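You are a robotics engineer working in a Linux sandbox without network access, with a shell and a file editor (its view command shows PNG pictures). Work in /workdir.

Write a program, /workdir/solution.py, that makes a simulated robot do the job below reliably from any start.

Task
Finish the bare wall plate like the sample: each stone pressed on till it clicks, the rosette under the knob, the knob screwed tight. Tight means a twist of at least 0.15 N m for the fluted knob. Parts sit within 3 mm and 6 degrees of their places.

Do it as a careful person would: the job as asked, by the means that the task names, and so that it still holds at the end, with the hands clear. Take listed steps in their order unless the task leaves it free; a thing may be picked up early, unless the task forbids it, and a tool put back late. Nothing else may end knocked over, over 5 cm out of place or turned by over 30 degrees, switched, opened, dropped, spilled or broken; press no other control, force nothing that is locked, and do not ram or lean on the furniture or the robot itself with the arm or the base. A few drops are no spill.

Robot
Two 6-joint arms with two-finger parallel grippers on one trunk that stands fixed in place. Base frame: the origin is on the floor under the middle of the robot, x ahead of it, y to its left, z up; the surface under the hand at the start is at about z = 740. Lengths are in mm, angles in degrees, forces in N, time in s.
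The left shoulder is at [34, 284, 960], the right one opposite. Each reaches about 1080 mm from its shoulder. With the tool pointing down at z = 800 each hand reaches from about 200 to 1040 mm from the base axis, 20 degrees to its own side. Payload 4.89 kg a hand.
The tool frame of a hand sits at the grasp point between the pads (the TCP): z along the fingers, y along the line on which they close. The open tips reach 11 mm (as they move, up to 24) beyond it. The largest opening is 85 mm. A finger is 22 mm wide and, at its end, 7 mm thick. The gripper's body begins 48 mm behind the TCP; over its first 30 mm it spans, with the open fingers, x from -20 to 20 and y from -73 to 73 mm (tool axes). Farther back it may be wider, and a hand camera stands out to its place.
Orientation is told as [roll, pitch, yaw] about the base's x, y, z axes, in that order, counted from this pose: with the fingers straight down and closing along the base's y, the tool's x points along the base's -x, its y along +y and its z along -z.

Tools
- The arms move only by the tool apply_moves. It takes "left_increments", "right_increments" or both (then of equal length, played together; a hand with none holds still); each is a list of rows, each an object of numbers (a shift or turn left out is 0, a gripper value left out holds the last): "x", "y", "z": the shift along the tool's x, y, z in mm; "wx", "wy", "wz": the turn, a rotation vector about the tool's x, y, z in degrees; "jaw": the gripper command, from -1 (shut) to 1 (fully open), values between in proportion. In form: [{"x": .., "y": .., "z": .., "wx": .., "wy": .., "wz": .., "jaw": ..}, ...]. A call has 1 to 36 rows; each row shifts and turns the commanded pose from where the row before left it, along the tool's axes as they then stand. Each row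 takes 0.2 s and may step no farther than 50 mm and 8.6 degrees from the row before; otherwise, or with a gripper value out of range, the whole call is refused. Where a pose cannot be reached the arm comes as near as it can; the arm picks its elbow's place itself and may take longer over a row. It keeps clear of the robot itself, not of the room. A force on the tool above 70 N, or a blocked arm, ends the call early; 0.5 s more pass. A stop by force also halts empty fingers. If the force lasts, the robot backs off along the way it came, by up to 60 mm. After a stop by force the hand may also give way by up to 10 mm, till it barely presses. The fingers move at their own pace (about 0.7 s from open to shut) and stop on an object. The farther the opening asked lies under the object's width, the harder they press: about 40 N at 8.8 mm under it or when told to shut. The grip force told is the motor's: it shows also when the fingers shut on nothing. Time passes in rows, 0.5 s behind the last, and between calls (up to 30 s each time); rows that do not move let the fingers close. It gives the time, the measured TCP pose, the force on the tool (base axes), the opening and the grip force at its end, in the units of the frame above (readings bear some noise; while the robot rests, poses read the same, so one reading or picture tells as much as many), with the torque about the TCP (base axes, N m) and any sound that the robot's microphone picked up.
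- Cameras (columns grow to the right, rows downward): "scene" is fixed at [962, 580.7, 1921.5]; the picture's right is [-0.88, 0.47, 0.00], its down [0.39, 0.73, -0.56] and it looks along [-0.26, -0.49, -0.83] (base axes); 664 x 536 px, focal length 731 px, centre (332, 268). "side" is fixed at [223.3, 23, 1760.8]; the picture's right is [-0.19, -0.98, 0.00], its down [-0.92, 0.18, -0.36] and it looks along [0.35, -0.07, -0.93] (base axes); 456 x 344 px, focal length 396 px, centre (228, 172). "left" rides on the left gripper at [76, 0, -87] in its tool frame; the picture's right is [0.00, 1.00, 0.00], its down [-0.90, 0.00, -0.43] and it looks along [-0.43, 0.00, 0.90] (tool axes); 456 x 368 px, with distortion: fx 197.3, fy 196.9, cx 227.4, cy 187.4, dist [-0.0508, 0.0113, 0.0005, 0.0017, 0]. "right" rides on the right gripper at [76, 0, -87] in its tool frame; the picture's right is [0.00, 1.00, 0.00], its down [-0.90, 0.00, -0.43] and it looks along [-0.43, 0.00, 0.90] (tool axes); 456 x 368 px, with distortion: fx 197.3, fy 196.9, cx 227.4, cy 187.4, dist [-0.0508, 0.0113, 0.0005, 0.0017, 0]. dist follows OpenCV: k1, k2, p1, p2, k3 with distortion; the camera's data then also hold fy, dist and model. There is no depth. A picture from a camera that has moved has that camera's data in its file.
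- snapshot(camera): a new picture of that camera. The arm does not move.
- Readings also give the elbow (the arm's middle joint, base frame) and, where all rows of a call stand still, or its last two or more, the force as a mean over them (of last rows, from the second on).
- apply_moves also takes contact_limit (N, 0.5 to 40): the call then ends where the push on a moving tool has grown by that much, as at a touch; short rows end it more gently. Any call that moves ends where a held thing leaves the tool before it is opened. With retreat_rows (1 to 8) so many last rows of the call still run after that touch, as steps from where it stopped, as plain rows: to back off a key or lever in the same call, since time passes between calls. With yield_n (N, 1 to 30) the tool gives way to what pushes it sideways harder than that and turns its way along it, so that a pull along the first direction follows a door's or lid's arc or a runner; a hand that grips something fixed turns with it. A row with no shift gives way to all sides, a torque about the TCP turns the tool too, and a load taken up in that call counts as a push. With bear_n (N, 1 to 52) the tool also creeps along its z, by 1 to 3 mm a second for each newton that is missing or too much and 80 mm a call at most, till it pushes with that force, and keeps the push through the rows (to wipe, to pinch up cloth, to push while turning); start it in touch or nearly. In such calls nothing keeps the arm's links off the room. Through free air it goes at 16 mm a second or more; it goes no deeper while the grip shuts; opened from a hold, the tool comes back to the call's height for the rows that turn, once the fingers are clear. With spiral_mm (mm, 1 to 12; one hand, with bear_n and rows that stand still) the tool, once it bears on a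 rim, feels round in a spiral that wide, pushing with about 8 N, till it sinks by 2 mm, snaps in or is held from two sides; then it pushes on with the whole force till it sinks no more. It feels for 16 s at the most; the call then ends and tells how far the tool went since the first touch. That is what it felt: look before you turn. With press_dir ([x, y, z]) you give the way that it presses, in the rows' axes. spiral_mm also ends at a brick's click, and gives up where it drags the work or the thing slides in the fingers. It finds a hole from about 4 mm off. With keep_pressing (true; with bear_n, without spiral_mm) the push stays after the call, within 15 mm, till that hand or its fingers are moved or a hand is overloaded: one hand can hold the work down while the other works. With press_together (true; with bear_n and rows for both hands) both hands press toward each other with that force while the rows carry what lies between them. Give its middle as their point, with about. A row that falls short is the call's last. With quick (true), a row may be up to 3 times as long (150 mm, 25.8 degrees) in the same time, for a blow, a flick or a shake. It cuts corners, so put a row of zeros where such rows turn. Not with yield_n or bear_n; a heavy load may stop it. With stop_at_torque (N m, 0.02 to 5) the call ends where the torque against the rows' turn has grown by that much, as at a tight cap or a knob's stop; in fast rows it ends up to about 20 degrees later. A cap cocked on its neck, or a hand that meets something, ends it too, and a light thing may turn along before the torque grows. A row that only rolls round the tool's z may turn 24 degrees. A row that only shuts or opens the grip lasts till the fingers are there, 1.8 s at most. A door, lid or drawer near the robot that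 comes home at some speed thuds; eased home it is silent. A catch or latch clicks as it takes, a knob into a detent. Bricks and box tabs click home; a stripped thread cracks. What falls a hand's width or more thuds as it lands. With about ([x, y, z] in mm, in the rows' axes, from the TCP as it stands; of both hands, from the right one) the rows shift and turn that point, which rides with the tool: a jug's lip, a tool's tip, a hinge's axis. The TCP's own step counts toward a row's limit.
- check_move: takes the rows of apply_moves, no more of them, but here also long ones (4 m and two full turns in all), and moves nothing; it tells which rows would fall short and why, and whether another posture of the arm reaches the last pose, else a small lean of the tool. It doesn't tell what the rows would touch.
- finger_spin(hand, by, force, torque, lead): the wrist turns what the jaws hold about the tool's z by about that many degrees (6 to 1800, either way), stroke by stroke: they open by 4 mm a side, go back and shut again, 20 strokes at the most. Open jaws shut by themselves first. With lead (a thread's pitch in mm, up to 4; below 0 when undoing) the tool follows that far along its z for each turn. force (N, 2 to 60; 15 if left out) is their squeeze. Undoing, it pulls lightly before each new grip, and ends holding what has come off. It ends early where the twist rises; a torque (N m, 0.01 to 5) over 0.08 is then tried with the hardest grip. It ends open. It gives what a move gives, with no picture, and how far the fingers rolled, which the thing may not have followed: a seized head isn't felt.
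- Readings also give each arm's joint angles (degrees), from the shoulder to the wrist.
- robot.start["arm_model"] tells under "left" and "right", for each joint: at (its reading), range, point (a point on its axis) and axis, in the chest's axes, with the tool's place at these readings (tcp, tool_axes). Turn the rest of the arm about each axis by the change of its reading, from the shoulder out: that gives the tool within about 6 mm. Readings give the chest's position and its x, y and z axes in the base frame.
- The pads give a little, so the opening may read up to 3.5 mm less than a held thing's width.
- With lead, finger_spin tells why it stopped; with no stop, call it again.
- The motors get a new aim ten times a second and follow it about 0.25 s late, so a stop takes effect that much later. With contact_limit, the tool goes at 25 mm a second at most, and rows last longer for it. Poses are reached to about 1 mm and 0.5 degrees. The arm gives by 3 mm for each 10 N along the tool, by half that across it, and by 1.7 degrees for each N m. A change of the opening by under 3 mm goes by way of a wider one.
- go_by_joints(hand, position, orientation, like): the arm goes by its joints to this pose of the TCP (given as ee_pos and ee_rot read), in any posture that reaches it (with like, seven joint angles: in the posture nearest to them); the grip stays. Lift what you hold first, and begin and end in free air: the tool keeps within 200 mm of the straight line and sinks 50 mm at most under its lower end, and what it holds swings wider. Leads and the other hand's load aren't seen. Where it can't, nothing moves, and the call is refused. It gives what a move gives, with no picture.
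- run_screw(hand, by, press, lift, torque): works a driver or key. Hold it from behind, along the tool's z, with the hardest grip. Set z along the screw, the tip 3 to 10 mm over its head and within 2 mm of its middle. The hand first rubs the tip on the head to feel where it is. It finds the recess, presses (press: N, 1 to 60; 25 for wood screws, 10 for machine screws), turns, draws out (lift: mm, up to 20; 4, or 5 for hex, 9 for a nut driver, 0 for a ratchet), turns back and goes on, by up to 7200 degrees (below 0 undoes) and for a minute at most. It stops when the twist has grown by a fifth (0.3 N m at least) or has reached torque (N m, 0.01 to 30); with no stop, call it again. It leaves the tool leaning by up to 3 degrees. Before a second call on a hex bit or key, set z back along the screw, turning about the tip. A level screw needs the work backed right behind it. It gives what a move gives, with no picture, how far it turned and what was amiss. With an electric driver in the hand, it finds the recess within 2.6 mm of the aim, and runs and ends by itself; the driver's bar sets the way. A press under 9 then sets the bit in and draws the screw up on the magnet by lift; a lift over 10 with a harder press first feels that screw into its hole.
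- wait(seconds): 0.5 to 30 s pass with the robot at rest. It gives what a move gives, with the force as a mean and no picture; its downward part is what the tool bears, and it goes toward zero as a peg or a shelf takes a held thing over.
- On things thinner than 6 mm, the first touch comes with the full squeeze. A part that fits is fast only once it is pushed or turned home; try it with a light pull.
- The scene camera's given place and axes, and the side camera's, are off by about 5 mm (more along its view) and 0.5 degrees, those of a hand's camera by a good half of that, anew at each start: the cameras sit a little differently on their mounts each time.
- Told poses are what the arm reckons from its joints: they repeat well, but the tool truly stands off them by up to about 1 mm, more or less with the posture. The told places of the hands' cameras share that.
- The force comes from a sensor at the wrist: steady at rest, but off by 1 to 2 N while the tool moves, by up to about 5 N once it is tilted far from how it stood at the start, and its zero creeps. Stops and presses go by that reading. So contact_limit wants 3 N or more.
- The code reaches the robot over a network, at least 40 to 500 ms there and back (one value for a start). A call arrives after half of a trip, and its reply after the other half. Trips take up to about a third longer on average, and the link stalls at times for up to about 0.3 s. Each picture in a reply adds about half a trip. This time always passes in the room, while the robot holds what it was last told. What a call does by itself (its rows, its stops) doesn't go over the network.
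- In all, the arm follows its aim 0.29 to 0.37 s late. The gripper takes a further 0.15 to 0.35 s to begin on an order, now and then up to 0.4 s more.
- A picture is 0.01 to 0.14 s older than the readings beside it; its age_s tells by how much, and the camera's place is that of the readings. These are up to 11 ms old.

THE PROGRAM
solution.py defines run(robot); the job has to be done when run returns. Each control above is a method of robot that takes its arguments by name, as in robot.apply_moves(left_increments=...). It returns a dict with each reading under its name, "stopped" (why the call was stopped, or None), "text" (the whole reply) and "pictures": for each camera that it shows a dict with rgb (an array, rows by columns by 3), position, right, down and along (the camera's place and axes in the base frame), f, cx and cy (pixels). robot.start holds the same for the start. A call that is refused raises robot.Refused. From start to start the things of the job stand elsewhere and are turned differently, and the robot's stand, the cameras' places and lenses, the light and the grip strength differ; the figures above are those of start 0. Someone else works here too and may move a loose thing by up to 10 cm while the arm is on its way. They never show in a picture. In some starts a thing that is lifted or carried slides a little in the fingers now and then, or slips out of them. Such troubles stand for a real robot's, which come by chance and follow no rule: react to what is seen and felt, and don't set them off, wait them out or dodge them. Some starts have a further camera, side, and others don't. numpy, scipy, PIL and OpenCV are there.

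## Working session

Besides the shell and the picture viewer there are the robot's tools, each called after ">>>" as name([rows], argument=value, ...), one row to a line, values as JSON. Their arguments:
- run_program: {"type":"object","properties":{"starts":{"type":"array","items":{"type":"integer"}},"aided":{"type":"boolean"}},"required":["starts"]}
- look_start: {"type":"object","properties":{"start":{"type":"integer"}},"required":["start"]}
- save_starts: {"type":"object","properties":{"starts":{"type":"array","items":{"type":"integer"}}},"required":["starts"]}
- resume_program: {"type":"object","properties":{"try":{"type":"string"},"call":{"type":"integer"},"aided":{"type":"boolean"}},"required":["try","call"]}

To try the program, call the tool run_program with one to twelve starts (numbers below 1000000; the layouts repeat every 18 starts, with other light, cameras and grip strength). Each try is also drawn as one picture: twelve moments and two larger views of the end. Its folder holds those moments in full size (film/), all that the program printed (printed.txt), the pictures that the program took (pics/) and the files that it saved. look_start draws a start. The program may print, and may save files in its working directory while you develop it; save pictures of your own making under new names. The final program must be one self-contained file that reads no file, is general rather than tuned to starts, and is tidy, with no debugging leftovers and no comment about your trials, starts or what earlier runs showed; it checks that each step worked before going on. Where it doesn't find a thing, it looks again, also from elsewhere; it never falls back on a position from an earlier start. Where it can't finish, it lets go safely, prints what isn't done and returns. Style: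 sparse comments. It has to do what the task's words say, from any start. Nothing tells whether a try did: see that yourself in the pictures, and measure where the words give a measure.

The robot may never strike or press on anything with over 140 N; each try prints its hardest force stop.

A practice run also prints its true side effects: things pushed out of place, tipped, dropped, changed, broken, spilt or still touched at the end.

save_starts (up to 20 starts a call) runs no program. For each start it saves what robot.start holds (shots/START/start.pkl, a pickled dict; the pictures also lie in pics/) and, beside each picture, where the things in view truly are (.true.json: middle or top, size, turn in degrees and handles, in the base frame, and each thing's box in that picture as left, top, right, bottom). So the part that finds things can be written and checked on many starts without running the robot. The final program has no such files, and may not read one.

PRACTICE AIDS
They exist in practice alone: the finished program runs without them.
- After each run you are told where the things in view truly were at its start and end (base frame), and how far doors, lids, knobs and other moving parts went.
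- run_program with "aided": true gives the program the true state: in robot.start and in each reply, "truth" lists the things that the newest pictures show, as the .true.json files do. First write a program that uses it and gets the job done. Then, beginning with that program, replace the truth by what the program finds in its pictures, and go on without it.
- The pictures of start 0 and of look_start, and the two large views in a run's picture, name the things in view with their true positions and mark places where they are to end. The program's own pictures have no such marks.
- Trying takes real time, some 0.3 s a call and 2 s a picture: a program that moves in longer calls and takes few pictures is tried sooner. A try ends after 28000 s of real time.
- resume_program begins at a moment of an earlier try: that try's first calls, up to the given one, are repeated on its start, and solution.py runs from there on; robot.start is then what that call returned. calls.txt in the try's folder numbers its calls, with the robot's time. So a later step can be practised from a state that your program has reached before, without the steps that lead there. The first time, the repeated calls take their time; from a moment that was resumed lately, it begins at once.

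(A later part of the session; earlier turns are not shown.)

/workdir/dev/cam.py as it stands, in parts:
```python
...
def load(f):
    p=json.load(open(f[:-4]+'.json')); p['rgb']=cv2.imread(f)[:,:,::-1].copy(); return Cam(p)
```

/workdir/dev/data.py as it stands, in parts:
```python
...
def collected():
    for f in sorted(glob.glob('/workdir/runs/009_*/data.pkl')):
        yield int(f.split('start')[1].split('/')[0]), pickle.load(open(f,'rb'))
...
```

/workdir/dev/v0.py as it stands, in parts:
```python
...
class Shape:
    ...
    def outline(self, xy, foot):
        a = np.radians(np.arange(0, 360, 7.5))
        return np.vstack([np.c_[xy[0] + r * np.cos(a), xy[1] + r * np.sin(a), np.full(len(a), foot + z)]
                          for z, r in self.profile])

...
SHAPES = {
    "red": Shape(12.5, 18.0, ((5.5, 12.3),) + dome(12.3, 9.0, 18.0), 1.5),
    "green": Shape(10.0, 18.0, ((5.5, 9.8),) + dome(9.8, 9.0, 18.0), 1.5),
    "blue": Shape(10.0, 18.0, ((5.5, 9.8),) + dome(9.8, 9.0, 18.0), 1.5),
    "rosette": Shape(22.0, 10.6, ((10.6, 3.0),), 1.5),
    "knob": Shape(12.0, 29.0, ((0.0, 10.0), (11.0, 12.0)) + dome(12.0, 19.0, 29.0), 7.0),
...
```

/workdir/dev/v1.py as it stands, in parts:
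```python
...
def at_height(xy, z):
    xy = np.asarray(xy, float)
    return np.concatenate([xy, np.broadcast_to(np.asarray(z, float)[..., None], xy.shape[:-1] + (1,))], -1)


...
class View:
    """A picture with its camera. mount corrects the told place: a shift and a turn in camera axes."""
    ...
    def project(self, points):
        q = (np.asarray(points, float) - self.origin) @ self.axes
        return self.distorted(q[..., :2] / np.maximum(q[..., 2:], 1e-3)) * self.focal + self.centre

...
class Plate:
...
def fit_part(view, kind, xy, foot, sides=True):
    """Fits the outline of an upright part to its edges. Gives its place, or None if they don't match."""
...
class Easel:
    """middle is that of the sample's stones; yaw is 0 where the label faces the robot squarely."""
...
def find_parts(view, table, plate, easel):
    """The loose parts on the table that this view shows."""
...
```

```bash
cd /workdir; cat dev/v1.py
```

```text
def heading(degrees):
    a = np.radians(degrees)
    return np.stack([np.cos(a), np.sin(a)], -1)


def turned(points, degrees):
    c, s = heading(degrees)
    return np.asarray(points, float) @ np.array([[c, s], [-s, c]])


def at_height(xy, z):
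    xy = np.asarray(xy, float)
    return np.concatenate([xy, np.broadcast_to(np.asarray(z, float)[..., None], xy.shape[:-1] + (1,))], -1)


def wrapped(degrees, period):
    return (degrees + period / 2) % period - period / 2


def blurred(image, sigma):
    return cv2.GaussianBlur(image, (0, 0), sigma)


def peak_offset(before, top, after):
    return np.clip(0.5 * (before - after) / np.minimum(before - 2 * top + after, -1e-9), -1, 1)


class View:
    """A picture with its camera. mount corrects the told place: a shift and a turn in camera axes."""

    def __init__(self, picture, mount=np.zeros(6)):
        self.picture = picture
        u, _, v = np.linalg.svd(np.array([picture["right"], picture["down"], picture["along"]], float).T)
        self.origin = np.asarray(picture["position"], float) + u @ v @ mount[:3]
        self.axes = u @ v @ Rotation.from_rotvec(mount[3:], degrees=True).as_matrix()
        self.focal = np.array([picture["f"], picture.get("fy", picture["f"])], float)
        self.centre = np.array([picture["cx"], picture["cy"]], float)
        self.dist = np.array(picture.get("dist", np.zeros(5)), float)
        self.rgb = picture["rgb"]

    def distorted(self, n):
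        k1, k2, p1, p2, k3 = self.dist
        x, y = n[..., 0], n[..., 1]
        r2 = np.minimum(x * x + y * y, 4.0)
        gain = 1 + r2 * (k1 + r2 * (k2 + r2 * k3))
        return np.stack([x * gain + 2 * p1 * x * y + p2 * (r2 + 2 * x * x),
                         y * gain + 2 * p2 * x * y + p1 * (r2 + 2 * y * y)], -1)

    def depth(self, points):
        return (np.asarray(points, float) - self.origin) @ self.axes[:, 2]

    def project(self, points):
        q = (np.asarray(points, float) - self.origin) @ self.axes
        return self.distorted(q[..., :2] / np.maximum(q[..., 2:], 1e-3)) * self.focal + self.centre

    def rays(self, pixels):
        seen = (np.asarray(pixels, float) - self.centre) / self.focal
        n = seen
        for _ in range(8):
            n = n + seen - self.distorted(n)
        return at_height(n, 1.0) @ self.axes.T

    def on_level(self, pixels, z):
        """Where the pixels' rays meet the level z."""
        ray = self.rays(pixels)
        run = (z - self.origin[2]) / np.minimum(ray[..., 2], -1e-3)
        return self.origin[:2] + ray[..., :2] * run[..., None]

    def inside(self, pixels, margin=0):
        rows, cols = self.rgb.shape[:2]
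        return ((pixels >= margin) & (pixels <= np.array([cols, rows]) - 1 - margin)).all(-1)

    def sample(self, image, pixels):
        p = pixels.astype(np.float32)
        return cv2.remap(image, p[..., 0], p[..., 1], cv2.INTER_LINEAR, borderMode=cv2.BORDER_REPLICATE)

    def level_grid(self, centre, z, half, step):
        """The pixels of a square grid on the level z; x runs along its columns."""
        a = np.arange(-half, half + step / 2, step)
        return self.project(at_height(np.stack(np.meshgrid(a, a), -1) + centre, z))

    def logs(self):
        return np.log(blurred(self.rgb.astype(np.float32), 0.6) + 10)


def colourfulness(logs):
    """For each colour of stone, by how much its channel outweighs the other two."""
    r, g, b = np.moveaxis(logs, -1, 0)
    return {"red": (r - np.maximum(g, b)) - 0.45 - 0.5 * np.maximum(g - b - 0.2, 0),
            "green": g - np.maximum(r, b) + 0.03, "blue": b - np.maximum(r, g) - 0.03}


@dataclass
class Plate:
    centre: np.ndarray
    yaw: float
    table: float

    def pegs(self):
        return self.centre + turned(PEGS, self.yaw)

    def ring_centres(self):
        return np.vstack([self.pegs(), self.centre])


def plate_roughly(views, table):
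    """The middle of the brown disc with bare table round it, or None."""
    middle, half, step = np.array([700.0, 0.0]), 600, 5
    a = np.arange(-170, 171, step)
    radius = np.hypot(*np.meshgrid(a, a))
    disc, collar = (radius < PLATE_RADIUS - 8), (radius > PLATE_RADIUS + 12) & (radius < 170)
    votes = weight = 0
    for view in views:
        pixels = view.level_grid(middle, table + 10, half, step)
        r, g, b = np.moveaxis(view.sample(view.logs(), pixels), -1, 0)
        seen = view.inside(pixels) & (r > 4.0) & (r - b > 0.02) & (g < 5.55)
        if seen.sum() < 500:
            continue
        brown = (r - b) + 1.5 * (r - g)
        brown = brown - np.median(brown[seen]) > 0.35
        votes = votes + (seen & brown).astype(np.float32)
        weight = weight + seen.astype(np.float32)
    if np.isscalar(weight):
        return None

    def share(mask):
        kernel = mask.astype(np.float32) / mask.sum()
        return cv2.filter2D(votes, -1, kernel) / (cv2.filter2D(weight, -1, kernel) + 0.1)

    _, best, _, where = cv2.minMaxLoc(share(disc) - share(collar))
    return middle - half + step * np.array(where) if best > 0.5 else None


class Engraving:
    """How well the engraved rings match at each place of the plate's floor, as seen in one view."""
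    STEP = 0.5

    def __init__(self, view, centre, table, reach, covered=()):
        self.view, self.table, self.level = view, table, table + PLATE_FLOOR
        half = RIM_INSIDE + reach
        self.corner = centre - half
        pixels = view.level_grid(centre, self.level, half, self.STEP)
        logs = view.logs()
        hidden = (np.max(list(colourfulness(logs).values()), 0) > 0.2).astype(np.uint8)
        hidden = cv2.dilate(hidden, np.ones((5, 5), np.uint8))
        for outline in covered:
            cv2.fillConvexPoly(hidden, cv2.convexHull(np.round(view.project(outline)).astype(np.int32)), 1)
        grey = view.sample(np.log(view.rgb[..., :2].sum(-1).astype(np.float32) + 20), pixels)
        lines = np.clip((blurred(grey, 0.4 / self.STEP) - blurred(grey, 1.4 / self.STEP)) / 0.06, -1.5, 1.5)
        lines *= view.inside(pixels, 2) * (1 - view.sample(hidden.astype(np.float32), pixels))
        self.small, self.large = (cv2.filter2D(lines, -1, self.ring(r)) for r in (PEG_RING, STUD_RING))

    def ring(self, radius):
        n = int((radius + 3) / self.STEP)
        a = np.arange(-n, n + 1) * self.STEP
        off = np.hypot(*np.meshgrid(a, a)) - radius
        line = np.exp(-0.5 * (off / 0.5) ** 2)
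        inner = np.exp(-0.5 * ((off + 1.6) / 0.6) ** 2)
        return ((line / line.sum() - 0.5 * inner / inner.sum()) / 1.5).astype(np.float32)

    def search(self, centre, reach, yaws):
        """The best whole pattern within reach of centre."""
        small, large = (cv2.dilate(m, np.ones((5, 5), np.uint8)) for m in (self.small, self.large))
        n = int(reach / self.STEP)
        middle = (centre - self.corner) / self.STEP

        def window(response, offset):
            x, y = np.round(middle + offset / self.STEP).astype(int)
            return response[y - n:y + n + 1, x - n:x + n + 1]

        best = (-np.inf, None)
        for yaw in yaws:
            total = window(large, np.zeros(2)) + sum(window(small, p) for p in turned(PEGS, yaw))
            _, score, _, where = cv2.minMaxLoc(blurred(total, 1.5))
            if score > best[0]:
                best = (score, Plate(centre + (np.array(where) - n) * self.STEP, float(yaw), self.table))
        return best[1]

    def rings(self, plate, reach):
        """The rings found near their places on that plate: their numbers, pixels and strengths."""
        n, found = int(reach / self.STEP), []
        for k, place in enumerate(plate.ring_centres()):
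            response = self.small if k < len(PEGS) else self.large
            x, y = np.round((place - self.corner) / self.STEP).astype(int)
            w = response[y - n:y + n + 1, x - n:x + n + 1]
            _, top, _, (i, j) = cv2.minMaxLoc(w)
            if top > 0.15 and 0 < i < 2 * n and 0 < j < 2 * n:
                fine = [x - n + i + peak_offset(*w[j, i - 1:i + 2]), y - n + j + peak_offset(*w[j - 1:j + 2, i])]
                middle = at_height(self.corner + np.array(fine) * self.STEP, self.level)
                found.append((k, self.view.project(middle), top))
        return [np.array(column) for column in zip(*found)] if found else None


def ring_errors(view, rings, plate):
    numbers, pixels, strengths = rings
    errors = view.on_level(pixels, plate.table + PLATE_FLOOR) - plate.ring_centres()[numbers]
    return errors * np.minimum(strengths / 0.6, 1)[:, None]


def find_plate(view, guess, reach, turn, covered=(), tolerance=0.6):
    """The plate's place from its engraved rings, within reach and turn of the guess, or None."""
    engraving = Engraving(view, guess.centre, guess.table, reach + 8, covered)
    start = engraving.search(guess.centre, reach, guess.yaw + np.arange(-turn, turn + 0.5, 1.0))
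    rings = engraving.rings(start, 4.0)
    if rings is None or len(rings[0]) < 4:
        return None

    def plate(x):
        return Plate(start.centre + x[:2], start.yaw + x[2], start.table + x[3])

    fit = least_squares(lambda x: np.append(ring_errors(view, rings, plate(x)), 0.15 * x[3]), np.zeros(4),
                        loss="cauchy", f_scale=tolerance / 2)
    errors = np.linalg.norm(fit.fun[:-1].reshape(-1, 2), axis=1) / np.minimum(rings[2] / 0.6, 1)
    good = errors < tolerance
    return plate(fit.x) if good.sum() >= 4 and rings[2][good].sum() > 1.8 else None


def calibrate(pictures, plate):
    """A hand camera's mount error and the plate's place, from views of the plate; None if they don't agree."""
    x = np.zeros(10)

    def placed(x):
        return Plate(plate.centre + x[6:8], plate.yaw + x[8], plate.table + x[9])

    for reach in (12.0, 4.0, 3.0):
        seen = []
        for picture in pictures:
            now = placed(x)
            engraving = Engraving(View(picture, x[:6]), now.centre, now.table, reach + 8)
            rings = engraving.rings(engraving.search(now.centre, reach, now.yaw + np.arange(-3, 4)), 4.0)
            if rings is not None:
                seen.append((picture, rings))
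        if len(seen) < 3:
            return None

        def residuals(x):
            errors = [ring_errors(View(picture, x[:6]), rings, placed(x)).ravel() for picture, rings in seen]
            return np.concatenate(errors + [x[:3] * 0.05, x[3:6] * 0.6, x[9:] * 0.3])

        fit = least_squares(residuals, x, loss="soft_l1", f_scale=0.3)
        x = fit.x
    return (x[:6], placed(x)) if (np.abs(fit.fun) < 0.6).sum() > max(60, 0.7 * len(fit.fun)) else None


def contrast(view, kind):
    """A picture that is high on the kind's feature and low round it."""
    r, g, b = np.moveaxis(blurred(view.rgb.astype(np.float32), 0.6), -1, 0)
    if kind == "rosette":
        return -0.5 * np.log(r + g + 120)
    high, low = {"red": (r, g), "green": (g, r), "blue": (b, r), "knob": (g, b)}[kind]
    return (high - low) / (high + low + 40)


def fit_part(view, kind, xy, foot, sides=True):
    """Fits the outline of an upright part to its edges. Gives its place, or None if they don't match."""
    shape, image = SHAPES[kind], contrast(view, kind)
    normals = heading(np.arange(0, 360, 10.0))
    along = np.arange(-3.5, 3.6, 0.25)
    xy = np.array(xy, float)
    for _ in range(5):
        outline = view.project(shape.outline(xy, foot))
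        rim = outline[np.argmax(outline @ normals.T, 0)]
        if not view.inside(rim, 2).all():
            return None
        profiles = view.sample(image, rim[:, None] + along[:, None] * normals[:, None])
        fall = -gaussian_filter1d(profiles, 2.0, axis=1, order=1, mode="nearest") * 4
        k = np.argmax(fall[:, 1:-1], 1) + 1
        rows = np.arange(len(k))
        offsets = along[k] + 0.25 * peak_offset(fall[rows, k - 1], fall[rows, k], fall[rows, k + 1])
        clear = np.clip(fall[rows, k] / 0.06, 0, 1)
        middle = at_height(xy + np.array([[0, 0], [1, 0], [0, 1]]), foot + shape.profile[-1][0] * 0.7)
        pixels = view.project(middle)
        design = np.c_[normals @ (pixels[1:] - pixels[0]).T, np.ones(len(k))]
        weights = clear
        for _ in range(6):
            root = np.sqrt(weights)[:, None]
            step = np.linalg.lstsq(np.vstack([design * root, np.diag([0.05, 0.05, 0.7])]),
                                   np.append(offsets * root[:, 0], np.zeros(3)), rcond=None)[0]
            errors = offsets - design @ step
            weights = clear / (1 + (errors / 0.6) ** 2)
        xy += step[:2]
    match = np.mean((np.abs(errors) < 0.8) & (clear > 0.4))
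    view.last = (match, step[2], offsets, clear)
    return xy if match > 0.55 and abs(step[2]) < 1.5 else None


def petal_yaw(view, xy, foot):
    """The direction of a gap between the rosette's petals."""
    angles = np.arange(0, 360, 1.5)
    pixels = view.project(at_height(xy + np.array([20.0, 20.7, 21.4])[:, None, None] * heading(angles), foot + 8.5))
    light = view.sample(view.logs()[..., 2], pixels).mean(0)
    light = np.clip(light - gaussian_filter1d(light, 8, mode="wrap"), -0.15, 0.15)
    return np.degrees(np.angle(-(light * np.exp(16j * np.radians(angles))).sum())) / 16


def blobs(mask):
    """Middle and area of each patch of the mask, its holes and dents filled."""
    for contour in cv2.findContours(mask.astype(np.uint8), cv2.RETR_EXTERNAL, cv2.CHAIN_APPROX_NONE)[0]:
        hull = cv2.convexHull(contour)
        m = cv2.moments(hull)
        if m["m00"] > 4 and cv2.contourArea(contour) > 0.55 * m["m00"]:
            yield np.array([m["m10"], m["m01"]]) / m["m00"], m["m00"] + cv2.arcLength(hull, True) / 2


def stone_blobs(logs):
    return [(colour, pixel, area) for colour, level in colourfulness(logs).items()
            for pixel, area in blobs(level > 0.25)]


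def pixel_area(view, points):
    return cv2.contourArea(cv2.convexHull(view.project(points).astype(np.float32)))


def covering(view, outlines):
    mask = np.zeros(view.rgb.shape[:2], np.uint8)
    for points in outlines:
        points = points[view.depth(points) > 20]
        if len(points) > 2:
            pixels = np.clip(view.project(points), -5000, 5000)
            cv2.fillConvexPoly(mask, cv2.convexHull(np.round(pixels).astype(np.int32)), 1)
    return mask > 0


@dataclass
class Easel:
    """middle is that of the sample's stones; yaw is 0 where the label faces the robot squarely."""
    middle: np.ndarray
    yaw: float = 0.0
    spin: float = 0.0

    def stones(self):
        across, up = turned(PEGS, self.spin).T
        back, rise = heading(90 - SAMPLE_LEAN)
        return self.middle[..., None, :] + at_height(turned(np.c_[up * back, across], self.yaw), up * rise)

    def corners(self, margin):
        front, back, top = -SAMPLE_SETBACK - margin, EASEL_DEPTH - SAMPLE_SETBACK + margin, EASEL_HEIGHT + margin
        side = np.array([[front, 0], [front, 85], [front + 20, 200], [60, top], [back, top], [back, 0]])
        side = np.vstack([np.linspace(a, b, 4) for a, b in zip(side, np.roll(side, 1, 0))])
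        return np.vstack([at_height(self.middle[:2] + turned(np.c_[side[:, 0], np.full(len(side), y)], self.yaw),
                                    self.middle[2] - SAMPLE_HEIGHT + side[:, 1])
                          for y in np.linspace(-1, 1, 5) * (EASEL_HALF_WIDTH + margin)])

    def distance(self, points):
        """At most the distance from the points to the easel and its sample."""
        x, y = turned(points[..., :2] - self.middle[:2], -self.yaw).T
        z = points[..., 2] - self.middle[2]
        out, rise = heading(SAMPLE_LEAN)
        face = np.maximum(-x - SAMPLE_SETBACK, z * rise - x * out - 10)
        face = np.maximum(face, z + SAMPLE_HEIGHT - EASEL_HEIGHT)
        side = np.abs(y) - EASEL_HALF_WIDTH
        body = np.where((face > 0) & (side > 0), np.hypot(face, side), np.maximum(face, side))
        return np.minimum(body, np.sqrt((x + 14 * out) ** 2 + y ** 2 + (z - 14 * rise) ** 2) - 18)


def find_sample(view, table):
    """The easel and, for each peg, the colour seen on the sample (None where hidden); or None."""
    found = [b for b in stone_blobs(view.logs()) if b[2] < 2500]
    if len(found) < 6:
        return None
    pixels = np.array([b[1] for b in found])
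    marks = np.ones(view.rgb.shape[:2], np.uint8)
    marks[tuple(np.round(pixels).astype(int).T[::-1])] = 0
    gaps = cv2.distanceTransform(marks, cv2.DIST_L2, 5)
    grid = np.stack(np.meshgrid(np.arange(600, 1400, 6.0), np.arange(-500, 500, 6.0)), -1).reshape(-1, 2)
    grid = at_height(grid, table + SAMPLE_HEIGHT)
    grid = grid[(view.depth(grid) > 150) & view.inside(view.project(grid), -40)]
    if not 0 < len(grid) < 32000:
        return None
    best = (-1, None)
    for spin in range(0, 90, 9):
        points = Easel(grid, 0.0, spin).stones()
        at = view.project(points)
        off = view.sample(gaps, at) * view.depth(points) / view.focal[0]
        score = (np.exp(-0.5 * (off / 8) ** 2) * view.inside(at)).sum(1)
        if score.max() > best[0]:
            best = (score.max(), Easel(grid[score.argmax()], 0.0, spin))
    start = best[1]

    def easel(x):
        return Easel(start.middle + x[:3], x[3], start.spin + x[4])

    def misses(x):
        points = easel(x).stones()
        return (view.project(points)[:, None] - pixels) * (view.depth(points) / view.focal[0])[:, None, None]

    x = np.zeros(5)
    for limit in (16, 10, 6):
        off = np.linalg.norm(misses(x), axis=2)
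        pegs = np.flatnonzero(off.min(1) < limit)
        if len(pegs) < 7:
            return None
        nearest = off.argmin(1)[pegs]
        x = least_squares(lambda x: np.append(misses(x)[pegs, nearest], [0.2 * x[2], 0.3 * x[3]]), x,
                          loss="soft_l1").x
    colours = [None] * len(PEGS)
    for peg, k in zip(pegs, nearest):
        colours[peg] = found[k][0]
    return easel(x), colours


@dataclass(eq=False)
class Part:
    kind: str
    xy: np.ndarray
    range: float = 0.0  # from how far it was seen
    raised: float = 0.0  # its foot over the table


def find_parts(view, table, plate, easel):
    """The loose parts on the table that this view shows."""
    logs = view.logs()
    slack = 3 if "dist" in view.picture else 20
    taken = covering(view, [PLATE_SHAPE.hull(plate.centre, table, slack), easel.corners(slack + 3)])
    probes = view.level_grid(plate.centre, table, 400, 20).reshape(-1, 1, 2)
    probes = probes[view.inside(probes)[:, 0]]
    if len(probes) < 20:
        return []
    tones = view.sample(logs, probes)[:, 0][view.sample(taken.astype(np.uint8), probes)[:, 0] == 0]
    tones = tones[tones[:, 0] > 4.3]
    if len(tones) < 10:
        return []
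    tint = np.median(tones - tones[:, 1:2], 0)

    def ring(xy, radius, z):
        pixels = view.project(at_height(xy + radius * heading(np.arange(0, 360, 15.0)), table + z))
        return view.sample(logs, pixels[None])[0]

    def on_bare_table(xy, radius):
        tones = ring(xy, radius + 12, 0)
        bare = (np.abs(tones - tones[:, 1:2] - tint).max(1) < 0.17) & (tones[:, 0] > 4.0)
        return 280 < xy[0] < 1150 and abs(xy[1]) < 700 and bare.mean() > 0.3

    candidates = [(colour, pixel, area) for colour, pixel, area in stone_blobs(logs)]
    stones = np.max(list(colourfulness(logs).values()), 0) > 0.1
    gold = (logs[..., 1] - logs[..., 2] + tint[2] > 0.33) & (logs[..., 0] > logs[..., 1]) & ~stones & ~taken
    candidates += [("gold", pixel, area) for pixel, area in blobs(gold)]
    parts = []
    for kind, pixel, area in candidates:
        if kind == "gold":
            xy = view.on_level(pixel, table + SHAPES["rosette"].height)
            petals = np.median(ring(xy, 19, 10)[:, 2]) - np.median(ring(xy, 34, 0)[:, 2])
            kind = "rosette" if petals > 0.04 else "knob"
        shape = SHAPES[kind]
        if kind == "rosette":
            shape = Shape(shape.radius, shape.height, ((shape.height, ROSETTE_DISC),), 0)
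        xy = view.on_level(pixel, table + (shape.profile[0][0] + shape.height) / 2)
        share = area / max(pixel_area(view, shape.outline(xy, table)), 1)
        middle = at_height(xy, table + 10)
        if (0.5 < share < 1.5 and on_bare_table(xy, shape.radius) and easel.distance(middle) > 0
                and np.linalg.norm(xy - plate.centre) > PLATE_RADIUS and not taken[tuple(pixel[::-1].astype(int))]):
            parts.append(Part(kind, xy, float(np.linalg.norm(middle - view.origin))))
    return parts
```

```bash
cd /workdir; cat dev/base.py; cat dev/t8.py; cat dev/data.py; cat dev/tile.py; cat solution.py | tail -80
```

```text
import numpy as np, pickle, time
from scipy.spatial.transform import Rotation as Rot
R0=np.diag([-1.,1,-1])
def rot(rpy): return Rot.from_euler('xyz',rpy,degrees=True).as_matrix()@R0
class Rig:
    def __init__(s,robot):
        s.r=robot; s.last=robot.start; s.n=0
    def pose(s,h): return np.array(s.last[h+'_ee_pos'],float),rot(s.last[h+'_ee_rot'])
    def rows(s,h,p,R,step=40,ang=8,jaw=None):
        p0,Ra=s.pose(h); p=np.array(p,float)
        rv=Rot.from_matrix(Ra.T@R).as_rotvec(degrees=True)
        n=int(max(1,np.ceil(np.linalg.norm(p-p0)/step),np.ceil(np.linalg.norm(rv)/ang)))
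        out=[]; Rc=Ra
        for i in range(n):
            d=Rc.T@(p-p0)/n
            row=dict(zip(('x','y','z','wx','wy','wz'),map(float,[*d,*(rv/n)])))
            if jaw is not None: row['jaw']=jaw
            out.append(row); Rc=Rc@Rot.from_rotvec(rv/n,degrees=True).as_matrix()
        return out
    def do(s,h,rows,**k):
        t=time.time()
        s.last=s.r.apply_moves(**{h+'_increments':rows},**k)
        L=s.last
        print(h,'t',L['time'],L[h+'_ee_pos'],L[h+'_ee_rot'],'F',L[h+'_wrist_force'],'T',L[h+'_torque'],'w',L[h+'_gripper_width'],L[h+'_gripper_force'],'stop',L['stopped'],list(L['pictures']),round(time.time()-t,2))
        return L
    def go(s,h,p,rpy=(0,0,0),jaw=None,step=40,**k):
        print('goal',np.round(p,1),rpy)
        return s.do(h,s.rows(h,p,rot(rpy),jaw=jaw,step=step),**k)
    def snap(s,c,name=None):
        t=time.time()
        L=s.r.snapshot(camera=c)
        print('snap',c,s.n,name,round(time.time()-t,2))
        pickle.dump(L,open(f'snap_{s.n:03d}.pkl','wb')); s.n+=1
        return L
def jaw(w): return float(np.clip(w/42.5-1,-1,1))
def truth(L,name): return [(t['name'],t['centre'],t['yaw'],t['tilt']) for t in L['truth'] if name in t['name']]
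def extra(L):
    t=[l for l in L['text'].split('\n') if not l.startswith(('left_','right_','chest','time','left joints','right joints'))]
    print('   >>',t,{k:v for k,v in L.items() if not k.startswith(('left','right','chest','time','text','truth','pictures','stopped'))})
import sys,time; sys.path.insert(0,'dev')
from data import *
from collections import defaultdict, Counter
exec(open('dev/v0.py').read()+open('dev/v1.py').read())
def kind(t): return t['name'].split()[0] if 'stone' in t['name'] else t['name'].split()[-1]
CAL={k:(v[0],Plate(**v[1]),Easel(**v[2])) for k,v in pickle.load(open('dev/cal.pkl','rb')).items()}
fine=defaultdict(list); false=[]; errs=[]
for s,D in collected():
    got=set()
    for d in D:
        m,p,e=CAL[s,'left' if d['cam']=='scene' else d['cam']]
        v=View(d['pic'],m*(d['cam']!='scene')); T=[t for t in d['truth']]
        P=find_parts(v,p.table,p,e)
        for q in P:
            c=[(np.linalg.norm(q.xy-t['centre'][:2]),i) for i,t in enumerate(T) if kind(t)==q.kind]
            if not c or min(c)[0]>30: false.append((s,d['cam'],d['tag'],q.kind,q.xy.round().tolist(),round(q.range)))
            else:
                t=T[min(c)[1]]
                if d['cam']!='scene': errs.append((q.range,min(c)[0]))
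                if d['tag'] in('near','far'): got.add(tuple(t['centre']))
                if q.range<260 and d['cam']!='scene':
                    xy=fit_part(v,q.kind,q.xy,p.table); ang=np.degrees(np.arccos((v.origin[2]-750)/q.range))
                    u=np.array(t['centre'][:2])-v.origin[:2]; u/=np.linalg.norm(u)
                    if xy is None: fine[q.kind].append((ang,np.nan,np.nan,*v.last[:2],np.nan))
                    else:
                        dd=xy-t['centre'][:2]; fine[q.kind].append((ang,dd@u,dd@[-u[1],u[0]],*v.last[:2],wrapped(petal_yaw(v,xy,p.table)-t['yaw'],22.5) if q.kind=='rosette' else 0))
        if d['tag']=='scene': print(s,'scene',len(P),end=' ')
    print('hands',len(got),[ (kind(t),t['centre']) for t in D[0]['truth'] if tuple(t['centre']) not in got and 'plate' not in t['name']])
print('false',false); errs=np.array(errs); print([ (a,np.percentile(errs[(errs[:,0]>a)&(errs[:,0]<=a+200),1],[50,95,100]).round(1)) for a in(100,300,500)])
for k,v in fine.items():
    v=np.array(v)
    for a,b in((0,20),(20,35),(35,48),(48,62),(62,90)):
        w=v[(v[:,0]>=a)&(v[:,0]<b)]
        if len(w): print(k,a,b,len(w),'fail',np.isnan(w[:,1]).sum(),'mean',np.nanmean(w[:,1:],0).round(2),'sd',np.nanstd(w[:,1:],0).round(2))
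import pickle,glob,json,numpy as np
def collected():
    for f in sorted(glob.glob('/workdir/runs/009_*/data.pkl')):
        yield int(f.split('start')[1].split('/')[0]), pickle.load(open(f,'rb'))
def shots(r=range(36)):
    for s in r:
        d=pickle.load(open(f'/workdir/shots/{s}/start.pkl','rb')); th={}
        for cam in d['pictures']:
            for t in json.load(open(f'/workdir/shots/{s}/pics/000_{cam}.true.json'))['things']: th[(t['name'],tuple(t['centre']))]=t
        yield s,d,list(th.values())
import sys,cv2,numpy as np
# tile.py out scale cols [crop x0,y0,x1,y1] files
out,sc,cols=sys.argv[1],float(sys.argv[2]),int(sys.argv[3]); fs=sys.argv[4:]
crop=None
if ',' in fs[0]: crop=list(map(int,fs[0].split(','))); fs=fs[1:]
ims=[]
for f in fs:
    im=cv2.imread(f)
    if crop: im=im[crop[1]:crop[3],crop[0]:crop[2]]
    im=cv2.resize(im,None,fx=sc,fy=sc,interpolation=cv2.INTER_CUBIC if sc>1 else cv2.INTER_AREA)
    cv2.putText(im,f.split('/')[-1][:-4],(3,14),0,0.5,(0,255,255),1); ims.append(im)
h=max(i.shape[0] for i in ims); w=max(i.shape[1] for i in ims)
ims=[cv2.copyMakeBorder(i,0,h-i.shape[0],0,w-i.shape[1],0) for i in ims]
while len(ims)%cols: ims.append(np.zeros_like(ims[0]))
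cv2.imwrite(out,np.vstack([np.hstack(ims[r:r+cols]) for r in range(0,len(ims),cols)]))
import numpy as np, pickle, time
from scipy.spatial.transform import Rotation as Rot
R0=np.diag([-1.,1,-1])
def rot(rpy): return Rot.from_euler('xyz',rpy,degrees=True).as_matrix()@R0
class Rig:
    def __init__(s,robot):
        s.r=robot; s.last=robot.start; s.n=0
    def pose(s,h): return np.array(s.last[h+'_ee_pos'],float),rot(s.last[h+'_ee_rot'])
    def rows(s,h,p,R,step=40,ang=8,jaw=None):
        p0,Ra=s.pose(h); p=np.array(p,float)
        rv=Rot.from_matrix(Ra.T@R).as_rotvec(degrees=True)
        n=int(max(1,np.ceil(np.linalg.norm(p-p0)/step),np.ceil(np.linalg.norm(rv)/ang)))
        out=[]; Rc=Ra
        for i in range(n):
            d=Rc.T@(p-p0)/n
            row=dict(zip(('x','y','z','wx','wy','wz'),map(float,[*d,*(rv/n)])))
            if jaw is not None: row['jaw']=jaw
            out.append(row); Rc=Rc@Rot.from_rotvec(rv/n,degrees=True).as_matrix()
        return out
    def do(s,h,rows,**k):
        t=time.time()
        s.last=s.r.apply_moves(**{h+'_increments':rows},**k)
        L=s.last
        print(h,'t',L['time'],L[h+'_ee_pos'],L[h+'_ee_rot'],'F',L[h+'_wrist_force'],'T',L[h+'_torque'],'w',L[h+'_gripper_width'],L[h+'_gripper_force'],'stop',L['stopped'],list(L['pictures']),round(time.time()-t,2))
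        return L
    def go(s,h,p,rpy=(0,0,0),jaw=None,step=40,**k):
        print('goal',np.round(p,1),rpy)
        return s.do(h,s.rows(h,p,rot(rpy),jaw=jaw,step=step),**k)
    def snap(s,c,name=None):
        t=time.time()
        L=s.r.snapshot(camera=c)
        print('snap',c,s.n,name,round(time.time()-t,2))
        pickle.dump(L,open(f'snap_{s.n:03d}.pkl','wb')); s.n+=1
        return L
def jaw(w): return float(np.clip(w/42.5-1,-1,1))
def truth(L,name): return [(t['name'],t['centre'],t['yaw'],t['tilt']) for t in L['truth'] if name in t['name']]
def extra(L):
    t=[l for l in L['text'].split('\n') if not l.startswith(('left_','right_','chest','time','left joints','right joints'))]
    print('   >>',t,{k:v for k,v in L.items() if not k.startswith(('left','right','chest','time','text','truth','pictures','stopped'))})
def run(robot):
    g=Rig(robot); T={}
    for t in robot.start['truth']: T[(t['name'],tuple(t['centre']))]=t
    T=list(T.values()); c=np.array([t for t in T if 'plate' in t['name']][0]['centre'][:2])
    data=[]
    def go(h,p,rpy=(0,0,0),**k): g.last=robot.apply_moves(**{h+'_increments':g.rows(h,p,rot(rpy),step=48,ang=8.5,**k)})
    def snap(cam,tag):
        L=robot.snapshot(camera=cam); data.append(dict(tag=tag,cam=cam,pic=L['pictures'][cam],truth=L['truth'],read={k:v for k,v in g.last.items() if k.startswith(('left','right'))}))
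    go('left',[430,520,960]); go('right',[430,-520,960]); snap('scene','scene')
    for h,s in (('left',1),('right',-1)):
        go(h,[520,s*230,960]); snap(h,'near')
        go(h,[680,s*230,960],(0,-25,0)); snap(h,'far')
        go(h,[c[0]+20,c[1],880]); snap(h,'plate')
        for yaw,pitch,z,d in ((0,0,825,20),(70,0,825,20),(-70,0,825,20),(0,-25,815,-10)):
            a=np.radians(yaw); go(h,[c[0]+d*np.cos(a),c[1]+d*np.sin(a),z],(0,pitch,yaw)); snap(h,'cal')
        go(h,[c[0]-30,c[1],930],(0,-40,0)); snap(h,'sample')
        go(h,[c[0]-30,c[1],850])
        seen=set()
        for t in sorted(T,key=lambda t:t['centre'][0]):
            p=t['centre']
            if 'plate' in t['name'] or t['name'] in seen or s*p[1]<0 or p[0]>800: continue
            if 'stone' in t['name'] and len([n for n in seen if 'stone' in n])>=2: continue
            seen.add(t['name'])
            go(h,[p[0],p[1],815],jaw=jaw(60 if 'ros' in t['name'] else 42)); snap(h,t['name'])
            go(h,[p[0],p[1],800],(0,-30,0)); snap(h,t['name'])
            if 'ros' not in t['name']:
                go(h,[p[0]-25,p[1],800],(0,-42,0)); snap(h,t['name'])
            go(h,[p[0],p[1],830])
        go(h,[500,s*300,900],jaw=1); go(h,[430,s*520,960])
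    pickle.dump(data,open('data.pkl','wb'))
```

```bash
cd /workdir; sed -i 's/^CAL=/View.last=(np.nan,np.nan)\nCAL=/' dev/t8.py; time python3 dev/t8.py 2>&1 | grep -v Warn
```

```text
  if len(w): print(k,a,b,len(w),'fail',np.isnan(w[:,1]).sum(),'mean',np.nanmean(w[:,1:],0).round(2),'sd',np.nanstd(w[:,1:],0).round(2))
  var = nanvar(a, axis=axis, dtype=dtype, out=out, ddof=ddof,
11 scene 14 hands 14 []
13 scene 10 hands 14 []
19 scene 14 hands 14 []
30 scene 13 hands 14 []
5 scene 8 hands 14 []
8 scene 14 hands 13 [('rosette', [892.0, 147.0, 745.0])]
false [(11, 'left', 'plate', 'knob', [863.0, 19.0], 343), (11, 'right', 'red stone', 'rosette', [839.0, 262.0], 480), (30, 'left', 'green stone', 'knob', [702.0, 309.0], 335), (30, 'right', 'plate', 'knob', [755.0, 358.0], 345), (5, 'left', 'cal', 'rosette', [847.0, -62.0], 295), (5, 'left', 'enamel rosette', 'rosette', [851.0, -65.0], 413), (5, 'right', 'cal', 'rosette', [848.0, -62.0], 297), (8, 'left', 'far', 'knob', [887.0, 148.0], 411)]
[(100, array([ 3.2,  7. , 13. ])), (300, array([ 3.9,  8.8, 15.9])), (500, array([ 4.9, 15.4, 23.2]))]
green 0 20 1 fail 0 mean [ 0.18  1.23  0.72 -1.35  0.  ] sd [0. 0. 0. 0. 0.]
green 20 35 11 fail 1 mean [ 0.27 -0.51  0.93 -1.04  0.  ] sd [0.4  0.3  0.11 0.16 0.  ]
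green 35 48 12 fail 2 mean [ 0.22  0.82  0.95 -0.96  0.  ] sd [0.3  0.66 0.06 0.5  0.  ]
green 48 62 23 fail 4 mean [ 0.26 -0.16  0.96 -0.91  0.  ] sd [0.74 0.66 0.08 0.16 0.  ]
green 62 90 23 fail 1 mean [ 0.88 -0.12  0.94 -1.17  0.  ] sd [1.2  0.54 0.09 0.27 0.  ]
blue 0 20 1 fail 1 mean [  nan   nan  0.83 -2.51   nan] sd [nan nan  0.  0. nan]
blue 20 35 8 fail 0 mean [-0.15 -0.35  1.   -0.73  0.  ] sd [0.6  0.56 0.01 0.1  0.  ]
blue 35 48 4 fail 0 mean [ 0.43 -0.09  0.8  -0.72  0.  ] sd [0.8  0.63 0.12 0.14 0.  ]
blue 48 62 14 fail 1 mean [ 0.26 -0.17  0.99 -0.64  0.  ] sd [0.64 0.52 0.02 0.11 0.  ]
blue 62 90 18 fail 1 mean [ 0.97 -0.29  0.94 -0.92  0.  ] sd [1.44 0.74 0.09 0.16 0.  ]
red 0 20 3 fail 0 mean [ 0.24  0.1   0.95 -1.09  0.  ] sd [0.44 0.54 0.03 0.11 0.  ]
red 20 35 11 fail 0 mean [-0.09 -0.28  0.94 -0.7   0.  ] sd [0.53 0.45 0.07 0.12 0.  ]
red 35 48 7 fail 0 mean [-0.44 -0.    0.92 -0.58  0.  ] sd [0.75 0.61 0.07 0.16 0.  ]
red 48 62 27 fail 2 mean [ 0.31 -0.09  0.92 -0.6   0.  ] sd [0.86 0.58 0.09 0.17 0.  ]
red 62 90 28 fail 0 mean [ 0.47 -0.14  0.95 -0.89  0.  ] sd [1.53 0.55 0.07 0.17 0.  ]
knob 20 35 2 fail 0 mean [ 0.22 -0.01  0.94 -0.98  0.  ] sd [0.21 0.6  0.   0.01 0.  ]
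knob 35 48 3 fail 3 mean [  nan   nan  0.97 -1.4    nan] sd [ nan  nan 0.02 0.27  nan]
knob 48 62 5 fail 0 mean [-0.57  0.31  0.91 -1.14  0.  ] sd [0.32 0.59 0.05 0.09 0.  ]
knob 62 90 5 fail 0 mean [-0.91 -0.01  0.86 -0.99  0.  ] sd [0.92 0.3  0.08 0.1  0.  ]
rosette 20 35 2 fail 0 mean [-0.5  -0.53  1.   -0.11  0.49] sd [0.27 0.46 0.   0.16 0.29]
rosette 35 48 2 fail 0 mean [ 0.18  0.11  1.    0.07 -0.12] sd [0.05 0.25 0.   0.02 0.19]
rosette 48 62 5 fail 0 mean [-0.06 -0.47  1.   -0.26  1.61] sd [0.37 0.47 0.   0.2  0.73]
rosette 62 90 3 fail 0 mean [ 0.8  -0.53  0.96  0.11 -0.02] sd [0.87 0.8  0.03 0.13 4.09]
real	0m5.192s
user	0m4.795s
sys	0m0.336s
```

```bash
cd /workdir; cat > dev/t9.py <<'E'
import sys,time; sys.path.insert(0,'dev')
from data import *
exec(open('dev/v0.py').read()+open('dev/v1.py').read())
def kind(t): return t['name'].split()[0] if 'stone' in t['name'] else t['name'].split()[-1]
CAL={k:(v[0],Plate(**v[1]),Easel(**v[2])) for k,v in pickle.load(open('dev/cal.pkl','rb')).items()}
tiles={}
for s,D in collected():
    for d in D:
        if d['cam']=='scene' or d['tag'] in('near','far','plate','cal','sample'): continue
        m,p,e=CAL[s,d['cam']]; v=View(d['pic'],m)
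        t=min([t for t in d['truth'] if t['name']==d['tag']],key=lambda t:np.linalg.norm(np.array(t['centre'])-d['read'][d['cam']+'_ee_pos']))
        k=kind(t); xy=np.array(t['centre'][:2],float)
        f=fit_part(v,k,xy,p.table)
        c=v.project(at_height(xy,750)); S=6;H=26 if k!='rosette' else 40
        M=np.array([[S,0,S*(H-c[0])],[0,S,S*(H-c[1])]],float)
        im=cv2.warpAffine(v.rgb[...,::-1],M,(2*H*S,2*H*S),flags=cv2.INTER_CUBIC)
        o=v.project(SHAPES[k].outline(xy if f is None else f,p.table)); o=cv2.convexHull((o@M[:,:2].T+M[:,2]).astype(np.float32))
        im=np.ascontiguousarray(im); cv2.polylines(im,[o.astype(np.int32)],True,(255,255,255),1)
        tiles.setdefault(k,[]).append(cv2.resize(im,(260,260)))
rows=[np.hstack((tiles[k]*3)[:6]) for k in tiles]
cv2.imwrite('dev/a.png',np.vstack(rows))
E
python3 dev/t9.py
```

```text
(no output)
```

View /workdir/dev/a.png

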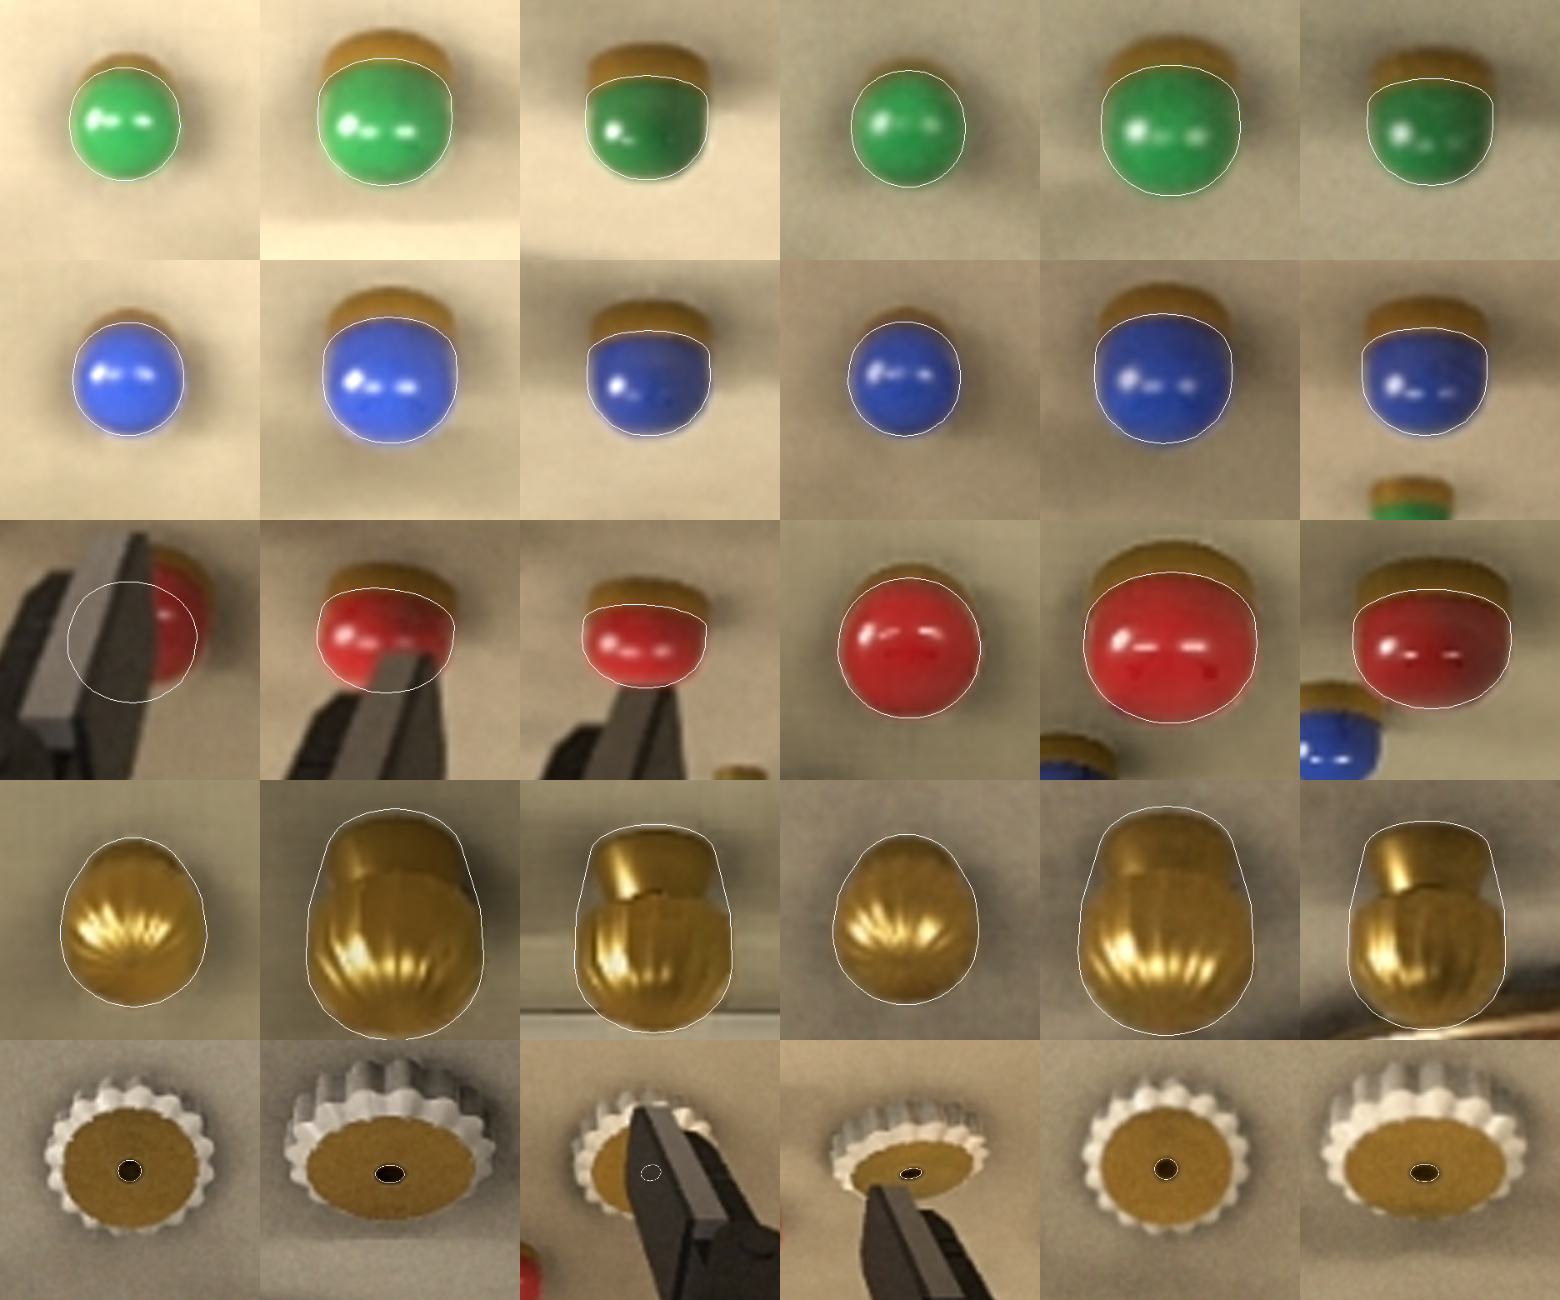

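```bash
cd /workdir; cat > dev/t10.py <<'E'
import sys,time; sys.path.insert(0,'dev')
from data import *
exec(open('dev/v0.py').read()+open('dev/v1.py').read())
def kind(t): return t['name'].split()[0] if 'stone' in t['name'] else t['name'].split()[-1]
CAL={k:(v[0],Plate(**v[1]),Easel(**v[2])) for k,v in pickle.load(open('dev/cal.pkl','rb')).items()}
tiles=[]
for s,D in collected():
    for d in D:
        m,p,e=CAL[s,'left' if d['cam']=='scene' else d['cam']]
        v=View(d['pic'],m*(d['cam']!='scene')); T=[t for t in d['truth']]
        P=find_parts(v,p.table,p,e)
        for q in P:
            c=[(np.linalg.norm(q.xy-t['centre'][:2]),i) for i,t in enumerate(T) if kind(t)==q.kind]
            if not c or min(c)[0]>30:
                c=v.project(at_height(q.xy,750)); S=5;H=30
                M=np.array([[S,0,S*(H-c[0])],[0,S,S*(H-c[1])]],float)
                im=cv2.warpAffine(v.rgb[...,::-1],M,(2*H*S,2*H*S),flags=cv2.INTER_CUBIC); cv2.putText(im,f'{s} {q.kind} {d["tag"]}',(3,14),0,0.5,(0,255,255),1); tiles.append(im)
while len(tiles)%4: tiles.append(tiles[0]*0)
cv2.imwrite('dev/a.png',np.vstack([np.hstack(tiles[i:i+4]) for i in range(0,len(tiles),4)]))
E
python3 dev/t10.py
```

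```text
(no output)
```

View /workdir/dev/a.png

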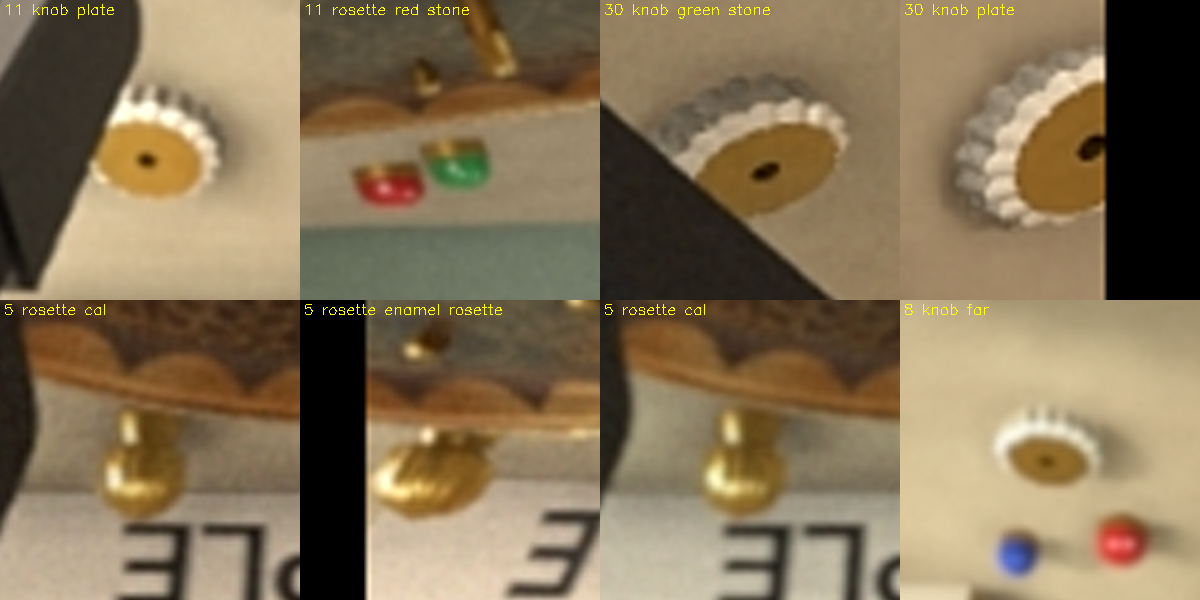

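```bash
cd /workdir; for r in 007_start0 008_start0; do echo == $r; tail -22 runs/$r/calls.txt | cut -c1-170; done; grep -v '^goal\|^snap' runs/007_start0/printed.txt | tail -22 | cut -c1-330
```

```text
== 007_start0
73 131.0 s snapshot
74 134.0 s apply_moves
75 135.5 s apply_moves
76 136.0 s snapshot
77 138.9 s apply_moves
78 139.3 s snapshot
79 140.0 s snapshot
80 192.5 s finger_spin
81 193.1 s snapshot
82 193.8 s snapshot
83 194.5 s snapshot
84 195.2 s snapshot
85 248.6 s finger_spin
86 249.1 s snapshot
87 249.8 s snapshot
88 250.5 s snapshot
89 251.2 s snapshot
90 306.0 s finger_spin
91 306.4 s snapshot
92 307.2 s snapshot
93 307.9 s snapshot
94 308.6 s snapshot
== 008_start0
97 324.3 s snapshot
98 324.9 s snapshot
99 325.7 s snapshot
100 327.7 s apply_moves
101 329.6 s apply_moves
102 331.4 s apply_moves
103 333.2 s apply_moves
104 335.0 s apply_moves
105 336.8 s apply_moves
106 338.7 s apply_moves
107 340.6 s apply_moves
108 342.4 s apply_moves
109 342.9 s snapshot
110 343.5 s snapshot
111 344.2 s snapshot
112 346.3 s apply_moves
113 348.5 s apply_moves
114 349.0 s snapshot
115 351.4 s apply_moves
116 351.9 s snapshot
117 353.9 s apply_moves
118 354.3 s snapshot
right t 134.0 [638.8, -40.1, 804.2] [0.2, -0.1, 0.1] F [0.1, 0.3, -0.4] T [-0.04, 0.01, 0.01] w 24.2 39.4 stop None [] 3.37
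right t 135.5 [638.0, -40.2, 802.9] [0.2, -0.1, 0.2] F [0.1, 0.1, -0.4] T [0.0, 0.02, 0.0] w 24.2 39.6 stop None [] 1.46
right t 138.9 [637.5, -40.1, 796.5] [0.1, 0.0, -0.4] F [-0.3, 0.1, -0.1] T [-0.06, -0.01, -0.01] w 24.2 39.9 stop stopped in row 8 (right hand): the force on the tool changed by as much as was asked; the commanded pose now lies on the row's line, as far along as the tool got [] 4.06
   >> ["stopped in row 8 (right hand): the force on the tool changed by as much as was asked; the commanded pose now lies on the row's line, as far along as the tool got"] {}
('fluted knob', [638.0, -40.0, 778.0], 160.0, 0)
192.5 [636.8, -40.2, 794.6] [0.5, -0.2, 0.3] [0.4, 0.2, -0.1] [-0.02, 0.05, 0.0] 35.5 [22.0, 40.0, 0.0, 89.5, 129.9, 89.6, 21.8]
   >> ['fingers rolled: 720.0', 'strokes: 6'] {'fingers rolled': 720.0, 'strokes': 6}
('fluted knob', [638.0, -40.0, 776.0], 161.0, 0) ('enamel rosette', [638.0, -39.0, 752.0], -150.0, 0) ('bare wall plate', [638.0, -40.0, 753.0], -91.0, 0)
248.6 [637.3, -40.3, 792.5] [1.0, -0.9, 0.9] [0.0, -0.1, 0.5] [0.02, -0.02, 0.0] 35.5 [21.9, 40.0, 0.0, 90.3, 131.4, 89.4, 21.1]
   >> ['fingers rolled: 720.0', 'strokes: 6'] {'fingers rolled': 720.0, 'strokes': 6}
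('fluted knob', [638.0, -40.0, 774.0], 161.0, 0) ('enamel rosette', [637.0, -39.0, 752.0], -150.0, 0) ('bare wall plate', [638.0, -40.0, 753.0], -91.0, 0)
306.0 [637.2, -40.3, 790.3] [1.3, -0.7, 0.9] [-0.3, -0.5, 0.0] [0.08, -0.04, 0.0] 35.5 [21.8, 40.2, 0.0, 90.3, 131.7, 89.0, 20.9]
   >> ['fingers rolled: 720.0', 'strokes: 6'] {'fingers rolled': 720.0, 'strokes': 6}
('fluted knob', [638.0, -40.0, 772.0], 159.0, 0) ('enamel rosette', [637.0, -39.0, 752.0], -150.0, 0) ('bare wall plate', [638.0, -40.0, 753.0], -91.0, 0)
```

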